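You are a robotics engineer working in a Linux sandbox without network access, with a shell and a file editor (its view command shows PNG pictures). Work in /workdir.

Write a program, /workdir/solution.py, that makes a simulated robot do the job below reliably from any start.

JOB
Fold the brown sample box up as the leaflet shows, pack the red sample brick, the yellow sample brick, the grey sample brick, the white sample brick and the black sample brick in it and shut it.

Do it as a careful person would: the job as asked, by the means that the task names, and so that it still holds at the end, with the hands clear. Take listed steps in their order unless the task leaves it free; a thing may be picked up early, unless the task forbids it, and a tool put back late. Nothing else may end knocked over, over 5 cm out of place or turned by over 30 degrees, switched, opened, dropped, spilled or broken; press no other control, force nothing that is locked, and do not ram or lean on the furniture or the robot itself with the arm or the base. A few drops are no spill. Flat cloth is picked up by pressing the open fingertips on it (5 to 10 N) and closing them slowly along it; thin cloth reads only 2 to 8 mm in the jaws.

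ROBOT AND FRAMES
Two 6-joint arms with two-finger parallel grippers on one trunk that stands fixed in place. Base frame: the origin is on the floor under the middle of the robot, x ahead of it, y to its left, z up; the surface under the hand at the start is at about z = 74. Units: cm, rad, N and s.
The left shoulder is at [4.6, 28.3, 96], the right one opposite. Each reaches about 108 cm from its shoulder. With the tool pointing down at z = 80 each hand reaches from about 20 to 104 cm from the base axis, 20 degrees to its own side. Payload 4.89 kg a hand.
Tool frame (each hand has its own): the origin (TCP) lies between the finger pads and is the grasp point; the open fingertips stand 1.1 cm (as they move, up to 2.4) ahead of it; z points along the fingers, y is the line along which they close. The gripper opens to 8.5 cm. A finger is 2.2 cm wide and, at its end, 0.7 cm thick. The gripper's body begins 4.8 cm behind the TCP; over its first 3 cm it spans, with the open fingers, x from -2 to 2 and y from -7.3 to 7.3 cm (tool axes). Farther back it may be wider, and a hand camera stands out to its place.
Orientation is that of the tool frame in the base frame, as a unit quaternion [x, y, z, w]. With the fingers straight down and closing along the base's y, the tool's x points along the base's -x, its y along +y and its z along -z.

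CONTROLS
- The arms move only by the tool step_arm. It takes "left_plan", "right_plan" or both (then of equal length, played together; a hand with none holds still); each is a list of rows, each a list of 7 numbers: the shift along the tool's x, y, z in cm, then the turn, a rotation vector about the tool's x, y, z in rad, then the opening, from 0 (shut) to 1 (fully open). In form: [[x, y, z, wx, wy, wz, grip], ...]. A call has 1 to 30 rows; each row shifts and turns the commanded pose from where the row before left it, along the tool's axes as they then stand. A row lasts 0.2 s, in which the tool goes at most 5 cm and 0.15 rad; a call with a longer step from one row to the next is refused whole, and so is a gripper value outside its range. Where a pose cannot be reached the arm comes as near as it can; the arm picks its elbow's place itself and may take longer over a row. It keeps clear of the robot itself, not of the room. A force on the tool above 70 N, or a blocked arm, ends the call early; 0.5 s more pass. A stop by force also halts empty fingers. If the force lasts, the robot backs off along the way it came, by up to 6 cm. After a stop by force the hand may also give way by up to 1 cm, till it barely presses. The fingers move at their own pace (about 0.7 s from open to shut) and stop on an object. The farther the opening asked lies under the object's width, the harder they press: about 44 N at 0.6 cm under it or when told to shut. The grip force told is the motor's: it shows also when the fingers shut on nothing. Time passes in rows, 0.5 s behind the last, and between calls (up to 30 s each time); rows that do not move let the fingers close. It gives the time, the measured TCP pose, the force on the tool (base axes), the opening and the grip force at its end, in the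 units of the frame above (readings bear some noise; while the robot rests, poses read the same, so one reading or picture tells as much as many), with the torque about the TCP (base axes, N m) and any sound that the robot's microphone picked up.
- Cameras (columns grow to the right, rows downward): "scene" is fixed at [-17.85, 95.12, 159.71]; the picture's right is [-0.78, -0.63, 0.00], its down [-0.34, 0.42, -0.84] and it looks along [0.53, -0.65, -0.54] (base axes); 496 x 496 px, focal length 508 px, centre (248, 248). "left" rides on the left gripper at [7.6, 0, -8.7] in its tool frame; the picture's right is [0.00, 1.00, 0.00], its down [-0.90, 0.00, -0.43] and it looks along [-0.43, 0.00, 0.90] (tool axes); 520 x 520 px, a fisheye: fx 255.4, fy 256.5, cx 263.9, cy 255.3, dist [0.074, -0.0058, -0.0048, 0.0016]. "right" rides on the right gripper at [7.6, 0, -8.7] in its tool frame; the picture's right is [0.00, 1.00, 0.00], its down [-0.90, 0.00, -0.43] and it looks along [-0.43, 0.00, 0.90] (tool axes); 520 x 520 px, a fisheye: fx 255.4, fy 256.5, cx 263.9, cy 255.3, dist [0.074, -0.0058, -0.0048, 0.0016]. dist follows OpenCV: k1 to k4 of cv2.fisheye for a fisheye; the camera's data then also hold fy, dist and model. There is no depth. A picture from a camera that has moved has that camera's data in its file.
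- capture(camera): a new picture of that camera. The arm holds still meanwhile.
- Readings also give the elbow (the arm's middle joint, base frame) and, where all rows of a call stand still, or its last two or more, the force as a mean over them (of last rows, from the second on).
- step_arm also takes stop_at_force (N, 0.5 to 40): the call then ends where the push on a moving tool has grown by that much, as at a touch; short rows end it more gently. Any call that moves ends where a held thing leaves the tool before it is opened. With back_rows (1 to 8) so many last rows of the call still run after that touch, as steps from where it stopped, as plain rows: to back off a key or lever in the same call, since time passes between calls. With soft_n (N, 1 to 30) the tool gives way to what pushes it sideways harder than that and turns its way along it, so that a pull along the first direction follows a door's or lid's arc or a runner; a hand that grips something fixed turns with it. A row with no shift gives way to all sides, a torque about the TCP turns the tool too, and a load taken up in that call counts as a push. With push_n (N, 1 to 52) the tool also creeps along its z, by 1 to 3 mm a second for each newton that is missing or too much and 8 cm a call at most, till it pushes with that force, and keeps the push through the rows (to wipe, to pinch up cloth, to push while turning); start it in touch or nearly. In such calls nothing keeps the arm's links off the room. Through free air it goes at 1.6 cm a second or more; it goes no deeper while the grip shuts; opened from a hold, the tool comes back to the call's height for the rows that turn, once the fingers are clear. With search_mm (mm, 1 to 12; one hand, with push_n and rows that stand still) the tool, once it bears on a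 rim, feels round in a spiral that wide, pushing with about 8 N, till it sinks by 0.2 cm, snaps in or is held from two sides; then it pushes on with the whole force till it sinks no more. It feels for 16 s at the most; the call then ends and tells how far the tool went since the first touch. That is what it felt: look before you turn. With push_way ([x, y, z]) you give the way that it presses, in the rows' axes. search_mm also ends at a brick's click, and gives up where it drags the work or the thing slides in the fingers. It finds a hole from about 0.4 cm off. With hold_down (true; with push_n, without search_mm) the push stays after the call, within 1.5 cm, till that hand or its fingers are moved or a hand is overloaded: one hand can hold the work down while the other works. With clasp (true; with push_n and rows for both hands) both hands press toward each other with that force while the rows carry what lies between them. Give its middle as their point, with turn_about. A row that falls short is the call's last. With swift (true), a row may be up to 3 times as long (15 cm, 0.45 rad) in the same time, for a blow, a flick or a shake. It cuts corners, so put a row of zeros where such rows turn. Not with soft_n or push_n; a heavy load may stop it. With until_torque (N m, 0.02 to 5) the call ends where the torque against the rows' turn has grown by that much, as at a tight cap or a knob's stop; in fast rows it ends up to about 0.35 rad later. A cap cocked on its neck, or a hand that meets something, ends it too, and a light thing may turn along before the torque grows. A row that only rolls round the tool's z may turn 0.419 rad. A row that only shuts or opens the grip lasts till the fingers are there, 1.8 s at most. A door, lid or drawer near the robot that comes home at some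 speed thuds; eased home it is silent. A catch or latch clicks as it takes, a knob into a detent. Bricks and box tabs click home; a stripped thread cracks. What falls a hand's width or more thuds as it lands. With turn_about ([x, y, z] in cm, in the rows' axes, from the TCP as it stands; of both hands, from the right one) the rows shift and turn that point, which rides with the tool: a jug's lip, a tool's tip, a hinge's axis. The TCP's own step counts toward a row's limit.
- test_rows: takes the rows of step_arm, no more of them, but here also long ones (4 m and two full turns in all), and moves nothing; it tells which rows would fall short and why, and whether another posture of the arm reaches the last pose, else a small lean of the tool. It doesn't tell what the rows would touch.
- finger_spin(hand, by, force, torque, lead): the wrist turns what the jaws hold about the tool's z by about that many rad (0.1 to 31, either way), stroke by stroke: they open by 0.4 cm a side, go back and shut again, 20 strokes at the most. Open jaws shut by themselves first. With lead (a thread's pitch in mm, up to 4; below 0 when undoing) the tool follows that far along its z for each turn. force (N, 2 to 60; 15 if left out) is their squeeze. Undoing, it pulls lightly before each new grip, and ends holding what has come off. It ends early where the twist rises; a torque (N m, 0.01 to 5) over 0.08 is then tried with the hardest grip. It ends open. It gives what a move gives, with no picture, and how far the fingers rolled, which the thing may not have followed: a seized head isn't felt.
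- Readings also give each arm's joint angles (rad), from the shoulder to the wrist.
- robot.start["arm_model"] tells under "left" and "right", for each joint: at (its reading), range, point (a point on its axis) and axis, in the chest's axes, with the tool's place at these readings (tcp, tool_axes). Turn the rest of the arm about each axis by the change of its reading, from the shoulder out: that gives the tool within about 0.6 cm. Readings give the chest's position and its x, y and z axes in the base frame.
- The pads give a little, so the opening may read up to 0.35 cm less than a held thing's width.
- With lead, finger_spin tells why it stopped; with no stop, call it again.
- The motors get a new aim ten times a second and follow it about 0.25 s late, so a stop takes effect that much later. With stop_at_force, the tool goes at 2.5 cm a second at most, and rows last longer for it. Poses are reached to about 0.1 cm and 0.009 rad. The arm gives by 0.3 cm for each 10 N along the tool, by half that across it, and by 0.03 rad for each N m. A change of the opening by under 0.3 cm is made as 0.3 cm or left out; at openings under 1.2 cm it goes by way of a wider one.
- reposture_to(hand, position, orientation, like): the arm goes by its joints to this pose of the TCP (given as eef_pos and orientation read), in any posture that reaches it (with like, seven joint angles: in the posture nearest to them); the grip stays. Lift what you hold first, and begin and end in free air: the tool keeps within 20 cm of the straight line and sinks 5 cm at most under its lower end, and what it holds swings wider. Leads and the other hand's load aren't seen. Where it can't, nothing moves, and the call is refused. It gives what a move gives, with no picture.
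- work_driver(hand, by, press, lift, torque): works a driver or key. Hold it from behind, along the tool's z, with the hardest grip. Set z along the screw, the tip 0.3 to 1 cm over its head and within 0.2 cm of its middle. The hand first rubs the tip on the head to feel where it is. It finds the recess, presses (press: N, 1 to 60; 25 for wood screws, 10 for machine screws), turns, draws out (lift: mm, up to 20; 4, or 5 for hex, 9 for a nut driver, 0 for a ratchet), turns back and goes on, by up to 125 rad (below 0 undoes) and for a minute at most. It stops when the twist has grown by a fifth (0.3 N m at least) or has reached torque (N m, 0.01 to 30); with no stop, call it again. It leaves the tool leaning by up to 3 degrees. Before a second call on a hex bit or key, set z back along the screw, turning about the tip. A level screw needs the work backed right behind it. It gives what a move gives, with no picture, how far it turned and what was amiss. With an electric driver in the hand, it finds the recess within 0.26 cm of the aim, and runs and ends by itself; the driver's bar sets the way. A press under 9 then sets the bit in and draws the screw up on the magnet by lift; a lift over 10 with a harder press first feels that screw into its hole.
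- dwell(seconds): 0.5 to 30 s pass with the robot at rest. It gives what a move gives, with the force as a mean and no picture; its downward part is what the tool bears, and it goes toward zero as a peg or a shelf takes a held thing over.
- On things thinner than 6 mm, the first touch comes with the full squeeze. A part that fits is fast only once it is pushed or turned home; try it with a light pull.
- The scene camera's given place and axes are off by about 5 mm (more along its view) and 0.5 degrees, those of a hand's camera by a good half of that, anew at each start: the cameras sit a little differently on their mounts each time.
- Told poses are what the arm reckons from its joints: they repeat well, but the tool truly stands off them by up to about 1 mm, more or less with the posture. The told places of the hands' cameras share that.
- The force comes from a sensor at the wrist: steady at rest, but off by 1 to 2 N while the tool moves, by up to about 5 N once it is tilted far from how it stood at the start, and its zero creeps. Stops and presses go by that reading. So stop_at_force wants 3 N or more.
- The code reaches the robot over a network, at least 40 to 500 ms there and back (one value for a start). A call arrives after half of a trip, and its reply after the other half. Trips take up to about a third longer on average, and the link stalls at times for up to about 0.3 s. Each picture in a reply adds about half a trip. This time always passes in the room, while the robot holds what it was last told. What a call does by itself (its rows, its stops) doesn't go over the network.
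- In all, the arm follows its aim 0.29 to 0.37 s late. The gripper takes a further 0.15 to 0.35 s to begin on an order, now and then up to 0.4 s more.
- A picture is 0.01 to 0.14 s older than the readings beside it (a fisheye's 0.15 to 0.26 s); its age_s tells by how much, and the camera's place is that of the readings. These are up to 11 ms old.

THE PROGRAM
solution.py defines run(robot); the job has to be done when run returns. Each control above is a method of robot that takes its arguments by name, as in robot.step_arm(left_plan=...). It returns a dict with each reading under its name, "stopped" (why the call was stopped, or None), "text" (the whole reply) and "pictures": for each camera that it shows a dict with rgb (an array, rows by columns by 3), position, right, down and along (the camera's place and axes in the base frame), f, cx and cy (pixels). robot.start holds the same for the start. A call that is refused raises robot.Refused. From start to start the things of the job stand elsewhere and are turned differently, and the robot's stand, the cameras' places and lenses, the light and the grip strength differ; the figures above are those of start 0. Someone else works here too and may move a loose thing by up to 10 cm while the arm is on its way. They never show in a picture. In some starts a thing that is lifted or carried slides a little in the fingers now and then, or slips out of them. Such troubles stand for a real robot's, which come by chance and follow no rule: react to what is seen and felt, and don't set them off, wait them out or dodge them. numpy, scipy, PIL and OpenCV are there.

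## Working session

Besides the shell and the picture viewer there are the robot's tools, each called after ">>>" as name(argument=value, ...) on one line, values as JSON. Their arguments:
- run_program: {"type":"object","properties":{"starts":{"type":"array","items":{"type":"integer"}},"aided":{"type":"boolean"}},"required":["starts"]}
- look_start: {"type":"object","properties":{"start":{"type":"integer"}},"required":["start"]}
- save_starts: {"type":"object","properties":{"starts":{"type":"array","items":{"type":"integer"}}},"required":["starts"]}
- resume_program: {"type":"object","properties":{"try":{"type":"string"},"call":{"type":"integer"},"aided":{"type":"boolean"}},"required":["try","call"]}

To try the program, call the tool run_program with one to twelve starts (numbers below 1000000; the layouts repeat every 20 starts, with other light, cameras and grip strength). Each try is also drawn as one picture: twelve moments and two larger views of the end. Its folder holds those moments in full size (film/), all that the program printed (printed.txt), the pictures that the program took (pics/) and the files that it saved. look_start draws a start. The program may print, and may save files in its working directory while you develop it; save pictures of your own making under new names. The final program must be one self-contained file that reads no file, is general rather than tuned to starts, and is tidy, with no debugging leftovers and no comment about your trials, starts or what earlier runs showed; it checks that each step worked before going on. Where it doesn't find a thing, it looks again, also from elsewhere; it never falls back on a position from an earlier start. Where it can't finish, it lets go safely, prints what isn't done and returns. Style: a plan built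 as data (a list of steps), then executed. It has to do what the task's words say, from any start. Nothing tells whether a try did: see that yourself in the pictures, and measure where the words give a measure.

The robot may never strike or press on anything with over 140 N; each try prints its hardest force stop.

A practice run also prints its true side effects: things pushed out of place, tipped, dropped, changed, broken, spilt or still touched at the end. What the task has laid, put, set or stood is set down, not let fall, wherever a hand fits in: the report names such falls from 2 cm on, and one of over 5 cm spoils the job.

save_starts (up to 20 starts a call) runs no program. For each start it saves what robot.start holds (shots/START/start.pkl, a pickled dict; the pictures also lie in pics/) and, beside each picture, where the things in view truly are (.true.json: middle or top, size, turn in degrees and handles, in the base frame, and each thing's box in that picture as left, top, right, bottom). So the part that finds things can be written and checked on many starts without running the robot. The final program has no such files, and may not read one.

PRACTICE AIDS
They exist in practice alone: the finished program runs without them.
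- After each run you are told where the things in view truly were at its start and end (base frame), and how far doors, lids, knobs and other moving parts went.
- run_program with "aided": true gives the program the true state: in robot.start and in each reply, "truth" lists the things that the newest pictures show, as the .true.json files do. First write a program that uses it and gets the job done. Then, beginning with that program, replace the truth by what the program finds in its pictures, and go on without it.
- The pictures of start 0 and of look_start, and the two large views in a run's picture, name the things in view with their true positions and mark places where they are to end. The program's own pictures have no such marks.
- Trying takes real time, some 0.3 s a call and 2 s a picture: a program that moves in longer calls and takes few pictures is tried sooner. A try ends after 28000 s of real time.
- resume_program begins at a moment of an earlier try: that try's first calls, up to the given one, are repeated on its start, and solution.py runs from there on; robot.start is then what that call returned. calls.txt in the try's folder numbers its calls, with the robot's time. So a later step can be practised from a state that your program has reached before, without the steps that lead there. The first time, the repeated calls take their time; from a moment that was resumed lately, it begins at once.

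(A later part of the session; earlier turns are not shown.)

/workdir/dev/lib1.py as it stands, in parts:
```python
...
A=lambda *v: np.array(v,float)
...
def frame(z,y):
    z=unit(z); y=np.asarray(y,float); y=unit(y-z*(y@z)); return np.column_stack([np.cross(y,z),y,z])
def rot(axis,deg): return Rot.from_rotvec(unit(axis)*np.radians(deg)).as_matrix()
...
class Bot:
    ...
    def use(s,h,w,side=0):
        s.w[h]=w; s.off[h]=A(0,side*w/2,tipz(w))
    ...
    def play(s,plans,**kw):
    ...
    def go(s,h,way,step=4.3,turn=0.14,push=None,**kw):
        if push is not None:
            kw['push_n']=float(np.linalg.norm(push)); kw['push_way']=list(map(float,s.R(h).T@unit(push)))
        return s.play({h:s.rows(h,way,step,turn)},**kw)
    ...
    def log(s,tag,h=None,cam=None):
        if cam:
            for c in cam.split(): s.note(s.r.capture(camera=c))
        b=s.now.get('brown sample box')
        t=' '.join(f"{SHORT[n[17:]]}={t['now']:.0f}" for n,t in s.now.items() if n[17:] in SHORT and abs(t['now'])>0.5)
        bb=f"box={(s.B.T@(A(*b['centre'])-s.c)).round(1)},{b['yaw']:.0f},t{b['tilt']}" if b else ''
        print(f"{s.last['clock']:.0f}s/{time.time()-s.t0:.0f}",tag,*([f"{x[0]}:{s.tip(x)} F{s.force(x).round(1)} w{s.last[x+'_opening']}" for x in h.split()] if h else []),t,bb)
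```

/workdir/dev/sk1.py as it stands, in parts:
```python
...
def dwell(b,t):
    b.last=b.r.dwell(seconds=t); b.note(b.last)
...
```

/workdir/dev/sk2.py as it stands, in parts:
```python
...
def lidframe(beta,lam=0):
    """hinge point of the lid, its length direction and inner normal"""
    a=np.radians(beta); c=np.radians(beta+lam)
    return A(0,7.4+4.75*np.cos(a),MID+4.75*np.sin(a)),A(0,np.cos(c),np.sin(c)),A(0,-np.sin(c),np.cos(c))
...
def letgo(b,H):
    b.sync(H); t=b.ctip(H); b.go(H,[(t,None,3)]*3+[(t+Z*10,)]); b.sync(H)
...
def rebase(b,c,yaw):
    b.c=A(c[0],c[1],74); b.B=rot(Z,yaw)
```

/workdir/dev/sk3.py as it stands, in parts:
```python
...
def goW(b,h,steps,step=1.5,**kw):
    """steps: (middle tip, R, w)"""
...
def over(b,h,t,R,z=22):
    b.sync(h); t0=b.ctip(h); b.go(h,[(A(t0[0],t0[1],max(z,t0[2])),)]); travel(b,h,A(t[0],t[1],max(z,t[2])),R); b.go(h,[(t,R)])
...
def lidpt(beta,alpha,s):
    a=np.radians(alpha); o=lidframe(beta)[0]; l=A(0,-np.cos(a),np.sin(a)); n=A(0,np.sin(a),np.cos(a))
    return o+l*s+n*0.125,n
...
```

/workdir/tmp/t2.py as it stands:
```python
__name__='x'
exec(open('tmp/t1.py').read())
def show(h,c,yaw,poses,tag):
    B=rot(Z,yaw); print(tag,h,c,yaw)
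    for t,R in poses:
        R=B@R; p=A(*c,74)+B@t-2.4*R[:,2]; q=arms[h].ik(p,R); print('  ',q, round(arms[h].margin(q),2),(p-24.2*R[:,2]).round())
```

```bash
cd /workdir; cat >> dev/sk3.py <<'E'
def rowsW(b,h,steps,step):
    rows=[]; c0=b.cmd[h]
    for p,R,w in steps:
        b.use(h,w,0); r=b.rows(h,[(p,R)],step=step); rows+=r
        P,Q=b.cmd[h]
        for row in r: P=P+Q@A(*row[:3]); Q=Q@Rot.from_rotvec(row[3:6]).as_matrix()
        b.cmd[h]=(P,Q)
    b.cmd[h]=c0; return rows
def goW2(b,plans,step=1.5,**kw): return b.play({h:rowsW(b,h,s,step) for h,s in plans.items()},**kw)
def leaned(lean,flip): return rot(U,lean)@frame(-Z,V*flip)
def closer(be,al,s,lean,flip,w=6.5,off=0):
    p,n=lidpt(be,al,s); y=A(0,-np.cos(np.radians(lean)),np.sin(np.radians(lean)))
    return p+n*(off+max(0,-0.7*(y@n)))-y*w/2,leaned(-lean,flip),w
def astride(al,flip,w=6.5,be=86,Q=A(0,7.85,3.8)):
    o,n=lidpt(be,al,0); l=A(0,-np.cos(np.radians(al)),np.sin(np.radians(al))); d=o-Q
    s=-(d@l)+np.sqrt((d@l)**2-d@d+w*w); p=o+l*s
    return (p+Q)/2,leaned(-np.degrees(np.arctan2(p[2]-Q[2],Q[1]-p[1])),flip),w
def tucker(al,ph,flip,r=2.9,w=0,be=86,zmin=6.45):
    o=lidframe(be)[0]+13.7*A(0,-np.cos(np.radians(al)),np.sin(np.radians(al))); g=np.radians(al+90-ph)
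    f=A(0,-np.sin(g),-np.cos(g)); n=A(0,-np.cos(g),np.sin(g)); y=A(0,np.cos(np.radians(55)),np.sin(np.radians(55)))
    r=min(r,(o[2]-zmin)/np.cos(g)) if g<1 else r
    return o+f*r+n*0.125-y*0.7*np.clip(-(y@n)*4,-1,1),leaned(55,flip),w
def shut2(b,h,H,f1,f2,be0=37):
    b.use(H,0); R=leaned(55,f2); p=A(0,-8.0,3.0); over(b,H,p-V*2,R,z=12); b.go(H,[(p,R)]); b.log('block',H,cam=H)
    p,R,w=closer(be0-5,185-be0,12,50,f1,off=1); b.use(h,w); over(b,h,p+V*5,R)
    goW(b,h,[(p,R,w)]+[closer(be,180-be,12-7*(be-be0)/(90-be0),50+10*(be-be0)/(90-be0),f1) for be in np.linspace(be0,90,8)]); b.log('upright',h)
    goW(b,h,[closer(90,al,s,ln,f1) for al,s,ln in ((80,5.2,58),(70,5.4,55),(60,5.6,52),(50,5.9,48),(42,6.1,43))]); b.log('a42',h)
    goW(b,h,[astride(al,f1) for al in (35,29,24)]); b.log('a24',h+' '+H,cam=H)
    p,R,w=tucker(24,45,f2)
    goW(b,H,[(A(0,-11,4),R,0),(A(0,-11,p[2]+1),R,0)]+[tucker(24,ph,f2) for ph in range(45,100,10)]); b.log('tucked',h+' '+H,cam=H)
    for als in ((21,18),(15,12)):
        goW2(b,{h:[astride(al,f1) for al in als],H:[tucker(al,95,f2) for al in als]}); b.log('a%d'%als[-1],h+' '+H)
    goW(b,H,[(A(0,-10,6.5),R,0)]); b.log('off',h,cam=H)
    goW(b,h,[astride(al,f1) for al in (9,6,3,1)]); dwell(b,3); b.log('down',h)
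    p,R,w=astride(3,f1); goW(b,h,[(p+Z*k+V*0.3*min(k,2),R,w) for k in (0.3,0.7,1.5,3,6,12)]); b.log('free',h,cam=H)
    dwell(b,20); b.log('later',h,cam='scene')
E
cat > dev/e23.py <<'E'
def run(robot):
    b=Bot(robot); rebase(b,(47.2,-10.9),-150)
    h='right'; H='left'; b.use(H,0); b.off[H]=A(0,0,2.4); b.use(h,3)
    letgo(b,H)
    shut2(b,h,H,1,-1)
E
cat dev/lib1.py dev/sk1.py dev/sk2.py dev/kin.py dev/sk3.py dev/e23.py > solution.py
cat > tmp/t3.py <<'E'
exec(open('tmp/t2.py').read()); exec(open('dev/sk3.py').read())
for fl in (1,-1):
  show('left',(47,-11),-150,[tucker(24,45,fl)[:2],tucker(12,95,fl)[:2]],'tuck')
  show('right',(47,-11),-150,[closer(32,148,12,50,fl)[:2],closer(90,90,5,60,fl)[:2],astride(35,fl)[:2],astride(1,fl)[:2]],'push')
print([tucker(a,p,1)[0] for a,p in((24,45),(24,65),(24,95),(18,95),(15,95),(12,95))]); print(closer(90,42,6.1,43,1)[0],astride(42,1)[0],astride(42,1)[1][:,2])
E
python3 tmp/t3.py
```

```text
tuck left (47, -11) -150
   [ 0.46  0.62  2.39  3.88  1.1  -1.94] 0.47 [33. 14. 99.]
   [ 0.47  0.76  2.35  3.99  1.11 -1.93] 0.51 [33. 13. 95.]
push right (47, -11) -150
   [-0.33  0.65  1.65  1.57  1.04  2.08] 0.89 [ 69. -50.  97.]
   [-0.19  0.58  1.84  1.58  0.85  2.1 ] 0.7 [ 63. -39.  94.]
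   [-0.06  0.45  2.01  1.98  0.96  2.41] 0.64 [ 59. -32.  99.]
   [0.19 0.36 2.11 2.4  1.38 2.8 ] 0.26 [ 52. -20. 105.]
tuck left (47, -11) -150
   [0.46 0.62 2.39 3.88 1.1  1.2 ] 0.47 [33. 14. 99.]
   [0.47 0.76 2.35 3.99 1.11 1.21] 0.51 [33. 13. 95.]
push right (47, -11) -150
   [-0.33  0.65  1.65  1.57  1.04 -1.06] 0.89 [ 69. -50.  97.]
   [-0.19  0.58  1.84  1.58  0.85 -1.04] 0.7 [ 63. -39.  94.]
   [-0.06  0.45  2.01  1.98  0.96 -0.73] 0.81 [ 59. -32.  99.]
   [ 0.19  0.36  2.11  2.4   1.38 -0.34] 0.75 [ 52. -20. 105.]
[array([ 0.  , -7.13, 10.09]), array([ 0.  , -6.67,  9.18]), array([ 0.  , -6.25,  7.16]), array([ 0.  , -6.43,  5.9 ]), array([ 0.  , -6.37,  5.9 ]), array([ 0.  , -6.35,  5.89])]
[0.   5.33 6.83] [0.   5.73 6.27] [ 0.   -0.76 -0.65]
```

```bash
cd /workdir; sed -i 's/shut2(b,h,H,1,-1)/shut2(b,h,H,-1,-1)/' dev/e23.py; cat dev/lib1.py dev/sk1.py dev/sk2.py dev/kin.py dev/sk3.py dev/e23.py > solution.py
```

```text
(no output)
```

>>> resume_program(try="030_start3", call=246, aided=true)

```text
start 3: the program ran to its end; ended at 673 s after 26 calls; force stops 0; side effects: sample box flap is still touched; picture: runs/033_start3/film.png
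truly, at the start (base frame, cm): brown sample box middle [48.6, -4.0, 74.1], turned -88.0 degrees; red sample brick middle [54.6, -27.9, 74.9], turned 36.0 degrees; brown sample box inside top [48.8, -4.0, 74.3], turned -88.0 degrees; yellow sample brick middle [44.5, -26.2, 74.9], turned 2.0 degrees; grey sample brick middle [63.9, -21.0, 74.9], turned -35.0 degrees; white sample brick middle [55.2, 24.6, 74.9], turned 44.0 degrees; black sample brick middle [46.6, 21.9, 74.9], turned -162.0 degrees; leaflet middle [76.5, 35.3, 87.3], turned -101.0 degrees; brown sample box left lid wing middle [67.6, 7.6, 74.1], turned to 0.0 degrees (shut 90.0, open 0.0); brown sample box left back ear middle [57.9, 8.3, 74.1], turned to 0.0 degrees (shut 90.0, open 0.0); brown sample box right back ear middle [58.7, -15.7, 74.1], turned to 0.0 degrees (shut 90.0, open 0.0); brown sample box right side middle [49.0, -16.0, 74.1], turned to 0.0 degrees (shut 90.0, open 0.0); brown sample box left side middle [48.2, 8.0, 74.1], turned to 0.0 degrees (shut 90.0, open 0.0); brown sample box right lid wing middle [68.3, -14.4, 74.1], turned to 0.0 degrees (shut 90.0, open 0.0); brown sample box lid middle [67.6, -3.4, 74.1], turned to 0.0 degrees (shut 90.0, open 0.0); brown sample box right front ear middle [39.0, -16.4, 74.1], turned to -0.0 degrees (shut 90.0, open 0.0)
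truly, at the end (base frame, cm): brown sample box middle [47.2, -10.6, 74.1], turned -148.0 degrees; red sample brick middle [47.3, -10.7, 75.2], turned -57.0 degrees; brown sample box inside top [47.3, -10.7, 74.3], turned -148.0 degrees; yellow sample brick middle [44.4, -12.6, 75.2], turned -58.0 degrees; grey sample brick middle [41.4, -14.4, 75.2], turned -57.0 degrees; white sample brick middle [50.0, -8.9, 75.2], turned -57.0 degrees; black sample brick middle [53.1, -7.0, 75.2], turned 123.0 degrees; brown sample box lid flap middle [48.5, -12.6, 91.3], turned to 57.2 degrees (shut 90.0, open 0.0); brown sample box wall top middle [43.5, -4.5, 78.9], turned to 84.5 degrees (shut 90.0, open 0.0); brown sample box front wall middle [43.3, -4.2, 76.5], turned to 89.4 degrees (shut 90.0, open 0.0); brown sample box inner wall middle [43.7, -4.8, 76.6], turned to 94.6 degrees (shut 90.0, open 0.0); brown sample box lid middle [50.9, -16.5, 84.6], turned to 52.3 degrees (shut 90.0, open 0.0); brown sample box right front ear middle [37.8, -8.0, 76.5], turned to 89.6 degrees (shut 90.0, open 0.0); brown sample box right lid wing middle [42.1, -19.8, 84.2], turned to 89.8 degrees (shut 90.0, open 0.0); brown sample box left lid wing middle [57.9, -10.1, 84.2], turned to 85.6 degrees (shut 90.0, open 0.0); brown sample box left side middle [55.4, -5.5, 76.5], turned to 90.3 degrees (shut 90.0, open 0.0)
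truly, parts that move: brown sample box left lid wing turns from 90 (shut) to 0 (open) degrees: 0 at the start, 0 to 85.8 on the way, 85.6 at the end; brown sample box left back ear turns from 90 (shut) to 0 (open) degrees: 0 at the start, 0 to 94.3 on the way, 90 at the end; brown sample box right back ear turns from 90 (shut) to 0 (open) degrees: 0 at the start, 0 to 93.6 on the way, 90 at the end; brown sample box right side turns from 90 (shut) to 0 (open) degrees: 0 at the start, 0 to 90.4 on the way, 90.3 at the end; brown sample box left side turns from 90 (shut) to 0 (open) degrees: 0 at the start, 0 to 90.4 on the way, 90.3 at the end; brown sample box right lid wing turns from 90 (shut) to 0 (open) degrees: 0 at the start, 0 to 90.4 on the way, 89.8 at the end; brown sample box lid turns from 90 (shut) to 0 (open) degrees: 0 at the start, 0 to 78.1 on the way, 52.3 at the end; brown sample box right front ear turns from 90 (shut) to 0 (open) degrees: -0 at the start, -0 to 89.6 on the way, 89.6 at the end
617s/14 block l:[-0.02 -8.03  2.94] F[-2.6 -3.7  1.7] w0.0 Wt=84 Fw=89 Iw=95 Fl=57 Ls=90 Rs=90 Rw=90 LBe=94 box=[-0.1  0.2  0.1],-148,t0
628s/32 upright r:[0.05 9.48 7.05] F[-1.8  1.3  1.2] w6.53 Wt=84 Fw=89 Iw=95 Lid=5 Bw=88 RBe=93 LBe=94 Rw=90 Lw=86 box=[-0.1  0.2  0.1],-148,t0
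630s/36 a42 r:[0.03 5.36 6.89] F[-1.   3.8  2.1] w6.64 Wt=84 Fw=89 Iw=95 Lid=42 Bw=91 RBe=94 LBe=94 Rw=90 Lw=86 box=[-0.2 -0.3  0.1],-148,t0
632s/42 a24 r:[0.02 5.16 5.68] F[-2.2  3.1  2.9] w6.53 l:[ 0.   -8.    2.94] F[-2.4 -5.8  1.6] w0.0 Wt=84 Fw=89 Iw=95 Bw=91 Lid=61 Fl=57 RBe=94 LBe=94 Rw=90 box=[-0.2 -0.3  0.1],-148,t0
636s/54 tucked r:[0.06 5.13 5.59] F[-0.9  1.9  1.2] w6.53 l:[-0.03 -6.29  7.16] F[-4.1 -6.4  3.9] w0.0 Fl=87 Wt=84 Lid=76 Bw=85 Fw=89 Iw=95 RBe=89 LBe=89 Rw=90 box=[-0.2  0.1  0.1],-148,t0
638s/57 a18 r:[0.06 4.98 5.29] F[-0.8  1.8  0.7] w6.53 l:[-0.02 -6.5   5.99] F[-3.  -6.4  4.8] w0.0 Fl=88 Wt=84 Lid=78 Bw=86 Fw=89 Iw=95 RBe=89 LBe=89 Rw=90 box=[-0.2  0.1  0.1],-148,t0
639s/61 a12 r:[0.01 4.85 5.31] F[0.2 3.5 8.2] w6.68 l:[-0.02 -6.47  5.98] F[-3.1 -7.3  5. ] w0.0 Fl=88 Wt=84 Lid=78 Fw=89 Bw=86 Iw=95 RBe=89 LBe=89 Rw=90 box=[-0.2  0.1  0.1],-148,t0
641s/66 off r:[0.01 4.85 5.3 ] F[0.5 3.1 8.3] w6.68 Lid=78 Bw=86 Wt=84 Fl=88 Fw=89 Iw=95 RBe=89 LBe=89 Rw=90 box=[-0.2  0.1  0.1],-148,t0
   TEXT stopped in row 3 (right hand): the held thing left the tool; the commanded pose is now the measured one
648s/84 down r:[-0.01  4.6   5.28] F[-1.3  1.6  2.2] w6.57 Fl=57 Lid=77 Bw=90 Wt=84 Fw=89 Iw=95 RBe=90 LBe=90 Rw=90 box=[-0.2 -0.3  0.1],-148,t0
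652s/94 free r:[ 0.02  5.37 16.58] F[-0.1  0.4  0.3] w6.53 Fl=57 Wt=84 Fw=89 Iw=95 Lid=52 Rw=90 Lw=86 Ls=90 Rs=90 box=[-0.2 -0.3  0.1],-148,t0
673s/129 later r:[ 0.03  5.36 16.58] F[-0.1  0.2  0.8] w6.53 Fl=57 Wt=84 Fw=89 Iw=95 Lid=52 Rw=90 Lw=86 Ls=90 Rs=90 box=[-0.2 -0.3  0.1],-148,t0
```

```bash
cd /workdir; grep -n " 63[0-3]\." runs/033_start3/calls.txt; cat >> dev/sk3.py <<'E'
def shut3(b,h,H,f1,f2,top=108):
    p,R,w=tucker(22,45,f2)
    goW(b,H,[(A(0,-11,4),R,0),(A(0,-11,p[2]+1),R,0)]+[tucker(22,ph,f2) for ph in np.linspace(45,top,7)]); b.log('tucked',h+' '+H,cam=H)
    for als in ((20,18),(15,12)):
        goW2(b,{h:[astride(al,f1) for al in als],H:[tucker(al,top,f2) for al in als]}); b.log('a%d'%als[-1],h+' '+H)
    goW(b,H,[(A(0,-10,6.5),R,0)]); b.log('off',h,cam=H)
    goW(b,h,[astride(al,f1) for al in (9,6,3,1)]); dwell(b,3); b.log('down',h)
    p,R,w=astride(3,f1)
    for ks in ((0.3,0.7),(1.5,),(3,6,12)): goW(b,h,[(p+Z*k+V*0.3*min(k,2),R,w) for k in ks]); b.log('free',h)
    dwell(b,20); b.log('later',h,cam='scene left')
E
cat > dev/e23.py <<'E'
def run(robot):
    b=Bot(robot); rebase(b,(47.2,-10.9),-150)
    h='right'; H='left'; b.use(H,0); b.use(h,6.5)
    shut3(b,h,H,-1,-1)
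E
cat dev/lib1.py dev/sk1.py dev/sk2.py dev/kin.py dev/sk3.py dev/e23.py > solution.py
```

```text
257:257 630.1 s step_arm
258:258 631.6 s step_arm
259:259 631.9 s capture
```

```bash
cd /workdir; ls; ls dev runs | head -100; wc -l dev/*.py solution.py
```

```text
dev
pics
runs
shots
solution.py
start0
tmp
dev:
e1.py
e10.py
e11.py
e12.py
e13.py
e14.py
e15.py
e16.py
e17.py
e18.py
e19.py
e2.py
e20.py
e21.py
e22.py
e23.py
e3.py
e4.py
e5.py
e6.py
e7.py
e8.py
e9.py
kin.py
lib0.py
lib1.py
sk1.py
sk2.py
sk3.py

runs:
002_start0
003_start0
004_start3
006_start23
006_start3
006_start43
006_start63
007_start23
007_start3
007_start43
008_start23
008_start3
008_start43
009_start23
009_start3
010_start23
010_start3
010_start43
011_start3
012_start3
013_start3
014_start3
015_start3
016_start3
017_start3
018_start3
019_start3
020_start3
021_start3
022_start3
023_start3
024_start3
025_start3
026_start3
027_start3
028_start3
029_start3
030_start3
031_start3
032_start3
033_start3
   20 dev/e1.py
   34 dev/e10.py
   19 dev/e11.py
   35 dev/e12.py
   21 dev/e13.py
   13 dev/e14.py
   16 dev/e15.py
   16 dev/e16.py
   14 dev/e17.py
   13 dev/e18.py
   17 dev/e19.py
   18 dev/e2.py
   12 dev/e20.py
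    6 dev/e21.py
    9 dev/e22.py
    4 dev/e23.py
   20 dev/e3.py
   20 dev/e4.py
   29 dev/e5.py
   35 dev/e6.py
   23 dev/e7.py
   19 dev/e8.py
   11 dev/e9.py
   45 dev/kin.py
   30 dev/lib0.py
   86 dev/lib1.py
   71 dev/sk1.py
  107 dev/sk2.py
  142 dev/sk3.py
  455 solution.py
 1360 total
```

```bash
cd /workdir; cat dev/lib1.py dev/sk1.py dev/sk2.py
```

```text
import numpy as np, cv2, time
from scipy.spatial.transform import Rotation as Rot
np.set_printoptions(precision=2,suppress=True,linewidth=200)
A=lambda *v: np.array(v,float)
def unit(v):
    v=np.asarray(v,float); return v/np.linalg.norm(v)
def frame(z,y):
    z=unit(z); y=np.asarray(y,float); y=unit(y-z*(y@z)); return np.column_stack([np.cross(y,z),y,z])
def rot(axis,deg): return Rot.from_rotvec(unit(axis)*np.radians(deg)).as_matrix()
def tipz(w): return 2.43-5.715*(1-np.sqrt(1-((w/2-0.6)/5.715)**2))
SHORT={'right side':'Rs','left side':'Ls','right front ear':'RFe','left front ear':'LFe','right back ear':'RBe','left back ear':'LBe','front wall':'Fw','wall top':'Wt','inner wall':'Iw','back wall':'Bw','lid':'Lid','left lid wing':'Lw','right lid wing':'Rw','lid flap':'Fl'}
VAR={64.73:0,55.45:1,65.21:2,63.98:3,68.48:4,54.3:5,56.48:6,58.5:7,54.34:8,68.23:9,66.44:10,53.13:11}
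H=('left','right')
class Bot:
    def __init__(s,robot):
        s.r=robot; s.last=robot.start; s.T={}; s.t0=time.time()
        s.var=VAR.get(robot.start['left_eef_pos'][0],0)
        s.note(robot.start)
        s.cmd={}; s.off={h:A(0,0,2.4) for h in H}; s.w={h:s.last[h+'_opening'] for h in H}
        for h in H: s.sync(h)
        if 'brown sample box' not in s.T: s.note(robot.capture(camera='scene'))
        s.setbox()
    def meas(s,h): return A(*s.last[h+'_eef_pos']),Rot.from_quat(s.last[h+'_orientation']).as_matrix()
    def sync(s,h): s.cmd[h]=s.meas(h)
    def note(s,r):
        s.now={t['name']:t for t in r.get('truth',[])}
        s.T.update(s.now)
    def setbox(s):
        b=s.T['brown sample box']; s.c=A(b['centre'][0],b['centre'][1],74.0); s.B=rot((0,0,1),b['yaw'])
    def local(s,pR): return s.B.T@(pR[0]-s.c),s.B.T@pR[1]
    def tip(s,h):
        p,R=s.local(s.meas(h)); return p+R@s.off[h]
    def ctip(s,h):
        p,R=s.local(s.cmd[h]); return p+R@s.off[h]
    def R(s,h): return s.local(s.cmd[h])[1]
    def use(s,h,w,side=0):
        s.w[h]=w; s.off[h]=A(0,side*w/2,tipz(w))
    def rows(s,h,way,step=4.3,turn=0.14):
        p,R=s.local(s.cmd[h]); out=[]; off=s.off[h]; t=p+R@off
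        for wp in way:
            q=np.asarray(wp[0],float); Q=R if len(wp)<2 or wp[1] is None else wp[1]
            if len(wp)>2: s.w[h]=wp[2]
            w=Rot.from_matrix(R.T@Q).as_rotvec()
            n=max(1,int(np.ceil(max(np.linalg.norm(q-t)/step,np.linalg.norm(w)/turn)-1e-6)))
            d=(q-t)/n
            for i in range(n):
                R2=R@Rot.from_rotvec(w/n).as_matrix(); t=t+d; p2=t-R2@off
                out.append([*map(float,R.T@(p2-p)),*map(float,w/n),float(np.clip(s.w[h]/8.5,0,1))])
                R=R2; p=p2
        return out
    def play(s,plans,**kw):
        n=max(len(r) for r in plans.values())
        plans={h:r+[[0,0,0,0,0,0,r[-1][6]]]*(n-len(r)) for h,r in plans.items()}
        for i in range(0,n,30):
            s.last=s.r.step_arm(**{h+'_plan':r[i:i+30] for h,r in plans.items()},**kw); s.note(s.last)
            for h,r in plans.items():
                p,R=s.cmd[h]
                for row in r[i:i+30]:
                    p=p+R@A(*row[:3]); R=R@Rot.from_rotvec(row[3:6]).as_matrix()
                s.cmd[h]=(p,R)
                if s.last['stopped']: s.sync(h)
                elif 'push_n' in kw:
                    d=R@A(*kw.get('push_way',(0,0,1))); s.cmd[h]=(p+d*((s.meas(h)[0]-p)@d+kw['push_n']*(0.015+0.015*abs(d@R[:,2]))),R)
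            for l in s.last['text'].split('\n'):
                if not l.startswith(('left_','right_','chest','clock','left joints','right joints')) and 'as much as was asked' not in l: print('   TEXT',l[:250])
            if s.last['stopped'] and 'left the tool' in s.last['text']:
                import re; k=i+int(re.search(r'stopped in row (\d+)',s.last['text']).group(1))
                if k<n: return s.play({h:r[k:] for h,r in plans.items()},**kw)
            if s.last['stopped']: break
        return s.last
    def go(s,h,way,step=4.3,turn=0.14,push=None,**kw):
        if push is not None:
            kw['push_n']=float(np.linalg.norm(push)); kw['push_way']=list(map(float,s.R(h).T@unit(push)))
        return s.play({h:s.rows(h,way,step,turn)},**kw)
    def both(s,wl,wr,step=4.3,turn=0.14,**kw):
        return s.play({'left':s.rows('left',wl,step,turn),'right':s.rows('right',wr,step,turn)},**kw)
    def press(s,h,f,n=5,**kw):
        return s.go(h,[(s.ctip(h),)]*n,push=f,**kw)
    def force(s,h): return s.B.T@A(*s.last[h+'_contact_force'])
    def log(s,tag,h=None,cam=None):
        if cam:
            for c in cam.split(): s.note(s.r.capture(camera=c))
        b=s.now.get('brown sample box')
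        t=' '.join(f"{SHORT[n[17:]]}={t['now']:.0f}" for n,t in s.now.items() if n[17:] in SHORT and abs(t['now'])>0.5)
        bb=f"box={(s.B.T@(A(*b['centre'])-s.c)).round(1)},{b['yaw']:.0f},t{b['tilt']}" if b else ''
        print(f"{s.last['clock']:.0f}s/{time.time()-s.t0:.0f}",tag,*([f"{x[0]}:{s.tip(x)} F{s.force(x).round(1)} w{s.last[x+'_opening']}" for x in h.split()] if h else []),t,bb)
Z=A(0,0,1); U=A(1,0,0); V=A(0,1,0); MID=0.125
class Crease:
    def __init__(s,o,d,L,side=-1):
        s.o=A(o[0],o[1],MID); s.d=A(*d); s.L=L; s.side=side; s.ax=np.cross(Z,s.d)
    def at(s,r,a,t=0.0):
        sn,c=np.sin(np.radians(a)),np.cos(np.radians(a))
        return s.o+s.d*(r*c+t*sn)+Z*(r*sn-t*c)
    def tool(s,lean): return rot(s.ax,lean)@frame(-Z,s.d*s.side)
def hold(b,h,p,away,tilt=20,y=None,F=22):
    b.use(h,0); away=unit(away)
    R=rot(np.cross(Z,away),tilt)@frame(-Z,away if y is None else y)
    p=A(p[0],p[1],0.25)
    b.go(h,[(A(*b.ctip(h)[:2],max(10,b.ctip(h)[2])),),(p+Z*10,R),(p+Z*0.45,R)])
    b.press(h,(0,0,-F),6,hold_down=True)
def unhold(b,h):
    b.sync(h); b.go(h,[(b.ctip(h)+Z*10,)])
def pry(b,h,c,F=15,top=32):
    b.use(h,8.5,c.side); R=c.tool(3)
    p=c.at(c.L+0.6,0); p[2]=0.3
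    b.go(h,[(p+Z*9,R),(p,R)])
    b.press(h,(0,0,-4),6); z=b.tip(h)[2]
    p=c.at(c.L+0.05,0); p[2]=z-0.05
    b.go(h,[(p,)],step=0.3)
    b.press(h,-c.d*F,5); b.log('edge',h)
    t=b.ctip(h)
    b.go(h,[(t+c.at(c.L,a)-c.at(c.L,0),) for a in np.linspace(0,top,9)[1:]],push=-c.d*F); b.log('pry',h)
    b.sync(h)
    return z
def scoop(b,h,c,z,F=6,rest=8,w=6):
    b.go(h,[(b.tip(h)+c.d*1.5,)]); b.log('off')
    b.use(h,w,c.side); R=c.tool(12)
    p=c.at(c.L+0.8,0); p[2]=z+0.15
    b.go(h,[(p+Z*1.5,R),(p,R),(p-c.d*0.8,R)],step=1)
    b.press(h,-c.d*F,4); t=b.ctip(h)
    b.go(h,[(t+c.at(c.L,a+rest)-c.at(c.L,rest),c.tool(12+a*0.6)) for a in range(4,37,4)],push=-c.d*F); b.log('scoop',h)
    b.sync(h)
def bend(b,h,c,a0,a1,r=3.0,lean=None):
    b.go(h,[(c.at(r,a,MID),None if lean is None else c.tool(lean)) for a in np.linspace(a0,a1,max(2,int(abs(a1-a0)/10)+1))],step=0.8)
def dwell(b,t):
    b.last=b.r.dwell(seconds=t); b.note(b.last)
def camy(x): return np.cross(-Z,x)
def up(b,h,z=12):
    b.sync(h); t=b.ctip(h); b.go(h,[((t[0],t[1],max(z,t[2])),)])
def park(b,h,sg):
    b.sync(h); t=b.ctip(h); b.go(h,[((t[0],t[1],max(12,t[2])),),((sg*22,t[1],20),)])
def side_wall(b,W,Hh,sg):
    hold(b,Hh,(-3*sg,0),-U*sg,20,y=camy(-U*sg))
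    c=Crease((9.65*sg,0),U*sg,4.6,-sg)
    z=pry(b,W,c); scoop(b,W,c,z,w=5)
    bend(b,W,c,60,155); dwell(b,6); b.log('side held',W)
    bend(b,W,c,155,65); up(b,W); b.log('side')
def ear(b,h,sg,e,wend=2.3,ts=85):
    ys=-1
    R=frame(-Z,-U); side=1*sg
    def P(u,v): return A(sg*u,e*v,2.4)
    w=6.0
    b.use(h,w,side)
    u0=9.65+3.3*np.cos(np.radians(ts))
    def at(a,r=3.6):
        s,c=np.sin(np.radians(a)),np.cos(np.radians(a))
        cu=u0-r*s+0.125*c; cv=7.2+r*c+0.125*s
        return P(cu+(0.9 if a<80 else 0.9*max(0,(100-a)/20)),cv+1.1*min(1,s*2))
    b.go(h,[(at(-20)+Z*8,R),(at(-20),R)])
    b.go(h,[(at(a),) for a in range(-10,121,10)],step=0.8); b.log('ear swept',h)
    way=[]
    b.use(h,w,-side)
    b.go(h,[(P(u0+0.4,4.8),)],step=0.8); b.log('ear in',h)
    for ww in np.linspace(w,wend,4)[1:]:
        b.use(h,ww,-side); b.go(h,[(P(u0+0.15,4.8),)]*2)
    dwell(b,5); b.log('ear held',h)
    b.use(h,w,-side); b.go(h,[(P(u0+0.7,4.8),)]*3+[(P(u0+0.7,4.8)+Z*5,)],step=1); b.log('ear done')
def vz(u,p): return A(u,p[0],p[1])
def dirv(th): a=np.radians(th); return A(-np.cos(a),np.sin(a))
def roll_pose(th,lean,r):
    """far finger's inner tip edge and the opening for the front panel at total angle th"""
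    n=A(np.sin(np.radians(th)),np.cos(np.radians(th))); y=A(np.cos(np.radians(lean)),np.sin(np.radians(lean)))
    if th<=90: p=A(-7.4,MID)+(5.4+r)*dirv(th)
    else: p=A(-7.4,4.875)+0.65*dirv(45+th/2)+r*dirv(th)
    p=p-n*(MID+max(0,0.7*(n@y)))
    return p,(p[0]+7.55)/y[0]
def front_tool(lean): return rot(U,lean)@frame(-Z,-V)
def goB(b,h,steps,**kw):
    rows=[]; c0=b.cmd[h]
    for u,p,lean,w in steps:
        b.use(h,w,-1); r=b.rows(h,[(vz(u,p),front_tool(lean))],step=0.8); rows+=r
        P,R=b.cmd[h]
        for row in r: P=P+R@A(*row[:3]); R=R@Rot.from_rotvec(row[3:6]).as_matrix()
        b.cmd[h]=(P,R)
    b.cmd[h]=c0
    return b.play({h:rows},**kw)
def lidframe(beta,lam=0):
    """hinge point of the lid, its length direction and inner normal"""
    a=np.radians(beta); c=np.radians(beta+lam)
    return A(0,7.4+4.75*np.cos(a),MID+4.75*np.sin(a)),A(0,np.cos(c),np.sin(c)),A(0,-np.sin(c),np.cos(c))
def raise_lid(b,H,h,G,RH,sg):
    b.off[H]=A(0,0,2.4); b.w[H]=0
    b.go(H,[(G+Z*1.9,rot(U,9)@RH)],step=1)
    R=rot(V,45*sg)@frame(-Z,-U); b.use(h,0)
    b.go(h,[(A(sg*17,19,12),R),(A(sg*16,20,0.8),R),(A(sg*12,20,0.8),R)]); b.log('under',h,cam=h)
    b.go(H,[(G,RH)],step=1); b.log('lower',H)
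    def P(be):
        o,s,n=lidframe(be); dep=1+min(1,be/45)
        return o+s*(8.25)-n*((1.25+dep)*np.cos(np.radians(be))+1.2*np.sin(np.radians(be)))+U*sg*(13-dep)
    for bs in ((15,25,35,45),(55,65,75),(85,92,98)):
        b.go(h,[(P(x),) for x in bs],step=1.5); b.log('lid%d'%bs[-1],h)
    dwell(b,3); b.log('held',h)
    b.go(h,[(P(x),) for x in (80,65,50)]+[(P(50)+U*sg*6,)],step=2.5); b.log('free',h)
def wing_pose(beta,sg,a,tau=45,r=1.7,sv=8.6,back=0):
    o,s,n=lidframe(beta); a=np.radians(a); t=np.radians(tau)
    e=np.cos(a)*U*sg+np.sin(a)*n; d=np.cos(t)*s+np.sin(t)*e; x=np.cos(t)*e-np.sin(t)*s
    return o+U*sg*9.22+s*sv+e*r+d*back,frame(-d,np.cross(-d,x))
def wing(b,h,sg,beta,top=130):
    b.use(h,6); b.off[h]=A(0,0,2.4)
    b.go(h,[wing_pose(beta,sg,0,back=7),wing_pose(beta,sg,0)]); b.log('at wing',h,cam=h)
    b.go(h,[(*wing_pose(beta,sg,0),0)]*4); b.log('clamp',h)
    for aa in ((15,30,45,60),(75,90,100),(110,120,top)):
        b.go(h,[wing_pose(beta,sg,a) for a in aa]); b.log('wing%d'%aa[-1],h)
    dwell(b,4); b.log('held',h,cam='scene')
    b.go(h,[wing_pose(beta,sg,a) for a in (110,95,80)])
    b.go(h,[(*wing_pose(beta,sg,80),3)]*3+[wing_pose(beta,sg,80,back=8)]); b.log('free',h)
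def flap_pose(beta,sg,a,r=1.0,back=0):
    o,s,n=lidframe(beta); a=np.radians(a)
    d=np.cos(a)*s+np.sin(a)*n
    return o+s*13.7+d*(r+back),frame(-d,np.cross(-d,U*sg))
def flap(b,h,sg,beta,low=35,top=135):
    b.use(h,6); b.off[h]=A(0,0,2.4)
    b.go(h,[flap_pose(beta,sg,0,back=7),flap_pose(beta,sg,0)]); b.log('at flap',h,cam=h)
    b.go(h,[(*flap_pose(beta,sg,0),0)]*4); b.log('clamp',h)
    def W(a): return flap_pose(beta+(low-beta)*min(1,a/100),sg,a)
    for aa in ((15,30,45,60),(75,90,100),(110,120,top)):
        b.go(h,[W(a) for a in aa]); b.log('flap%d'%aa[-1],h)
    dwell(b,4); b.log('held',h,cam='scene')
    b.go(h,[flap_pose(be,sg,a) for be,a in ((low,115),(low+5,100),(low+10,82))])
    b.go(h,[(*flap_pose(low+10,sg,82),3)]*3+[flap_pose(low+10,sg,82,back=8)]); b.log('free',h)
def ang(b,n): return b.T['brown sample box '+n]['now']
def ear(b,h,sg,e,top=160,start=-20):
    R=frame(-Z,-U); side=sg
    def at(a,r=3.6):
        s,c=np.sin(np.radians(a)),np.cos(np.radians(a))
        d=r*s-0.125*c-0.3*(1-min(1,max(0,a-100)/40))-(0.9 if a<80 else 0.9*max(0,(100-a)/20))
        return A(sg*(9.65-d),e*(7.2+r*c+0.125*s+1.1*min(1,max(s*2,(a-60)/30))),2.4)
    b.use(h,6.0,side)
    b.go(h,[(at(start)+Z*8,R),(at(start),R)])
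    b.go(h,[(at(a),) for a in range(start+10,121,10)],step=0.8); b.log('ear swept',h)
    for a,g in ((135,0.7),(150,0.2),(top,0)):
        p=at(a); w=9.65-abs(p[0])+0.125+g
        b.use(h,w,side); b.go(h,[(p,)]*2,step=0.8); b.log('ear %d'%a,h)
    dwell(b,5); b.log('ear held',h)
    b.sync(h); b.use(h,4.0,-side); p=A(sg*10.0,p[1],2.4); b.go(h,[(p,)]*3+[(p+Z*6,)],step=1.2); b.log('ear done')
def pinch(b,H,sg,v=2.0):
    RH=frame(-Z,-U); b.use(H,3,0); b.off[H]=A(0,0,2.4); G=A(sg*9.65,v,1.0)
    b.go(H,[(G+Z*9,RH)]); b.sync(H); b.go(H,[(G,RH)]+[(G,RH,0)]*4); b.log('pinch',H)
    return G,RH
def letgo(b,H):
    b.sync(H); t=b.ctip(H); b.go(H,[(t,None,3)]*3+[(t+Z*10,)]); b.sync(H)
def brick(b,h,name,u):
    t=b.T[name+' sample brick']; p=b.B.T@(A(*t['centre'])-b.c); y=b.B.T@rot(Z,t['yaw'])@U
    x0=b.R(h)[:,0]; want=U if h=='right' else -U
    if np.cross(y,-Z)@unit(want-V)<0: y=-y
    R=frame(-Z,y); b.use(h,8.5); b.off[h]=A(0,0,tipz(6.4)); p[2]=0.35
    b.go(h,[(p+Z*9,R),(p,R)]); b.go(h,[(p,R,5)]*3); b.log('grip',h)
    b.go(h,[(p+Z*7,R)]); 
    if name=='red': dwell(b,1); b.log('weigh',h)
    q=A(u,0.2,0.65); R=frame(-Z,np.cross(-Z,want))
    b.go(h,[(q+Z*7,R),(q,R)]); b.log('down',h)
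    b.go(h,[(q,R,7.6)]*3+[(q+Z*9,R)])
    if name=='red': dwell(b,1); b.log('empty',h)
def wing2(b,h,sg,b0,b1,top=125,tau=40):
    b.use(h,6); b.off[h]=A(0,0,2.4)
    W=lambda be,a,**k: wing_pose(be,sg,a,tau=tau,**k)
    b.go(h,[W(b0,0,back=7),W(b0,0)]); b.log('at wing',h,cam=h)
    b.go(h,[(*W(b0,0),0)]*4); b.log('clamp',h)
    b.go(h,[W(b0+(b1-b0)*min(1,a/60),a) for a in np.linspace(0,top,10)[1:]]); b.log('wing',h)
    dwell(b,4); b.log('held',h,cam='scene')
    b.go(h,[W(b1,a) for a in (110,95)]+[W(b0,75)])
    b.go(h,[(*W(b0,75),3)]*3+[W(b0,75,back=8)]); b.log('free',h)
def rebase(b,c,yaw):
    b.c=A(c[0],c[1],74); b.B=rot(Z,yaw)
```

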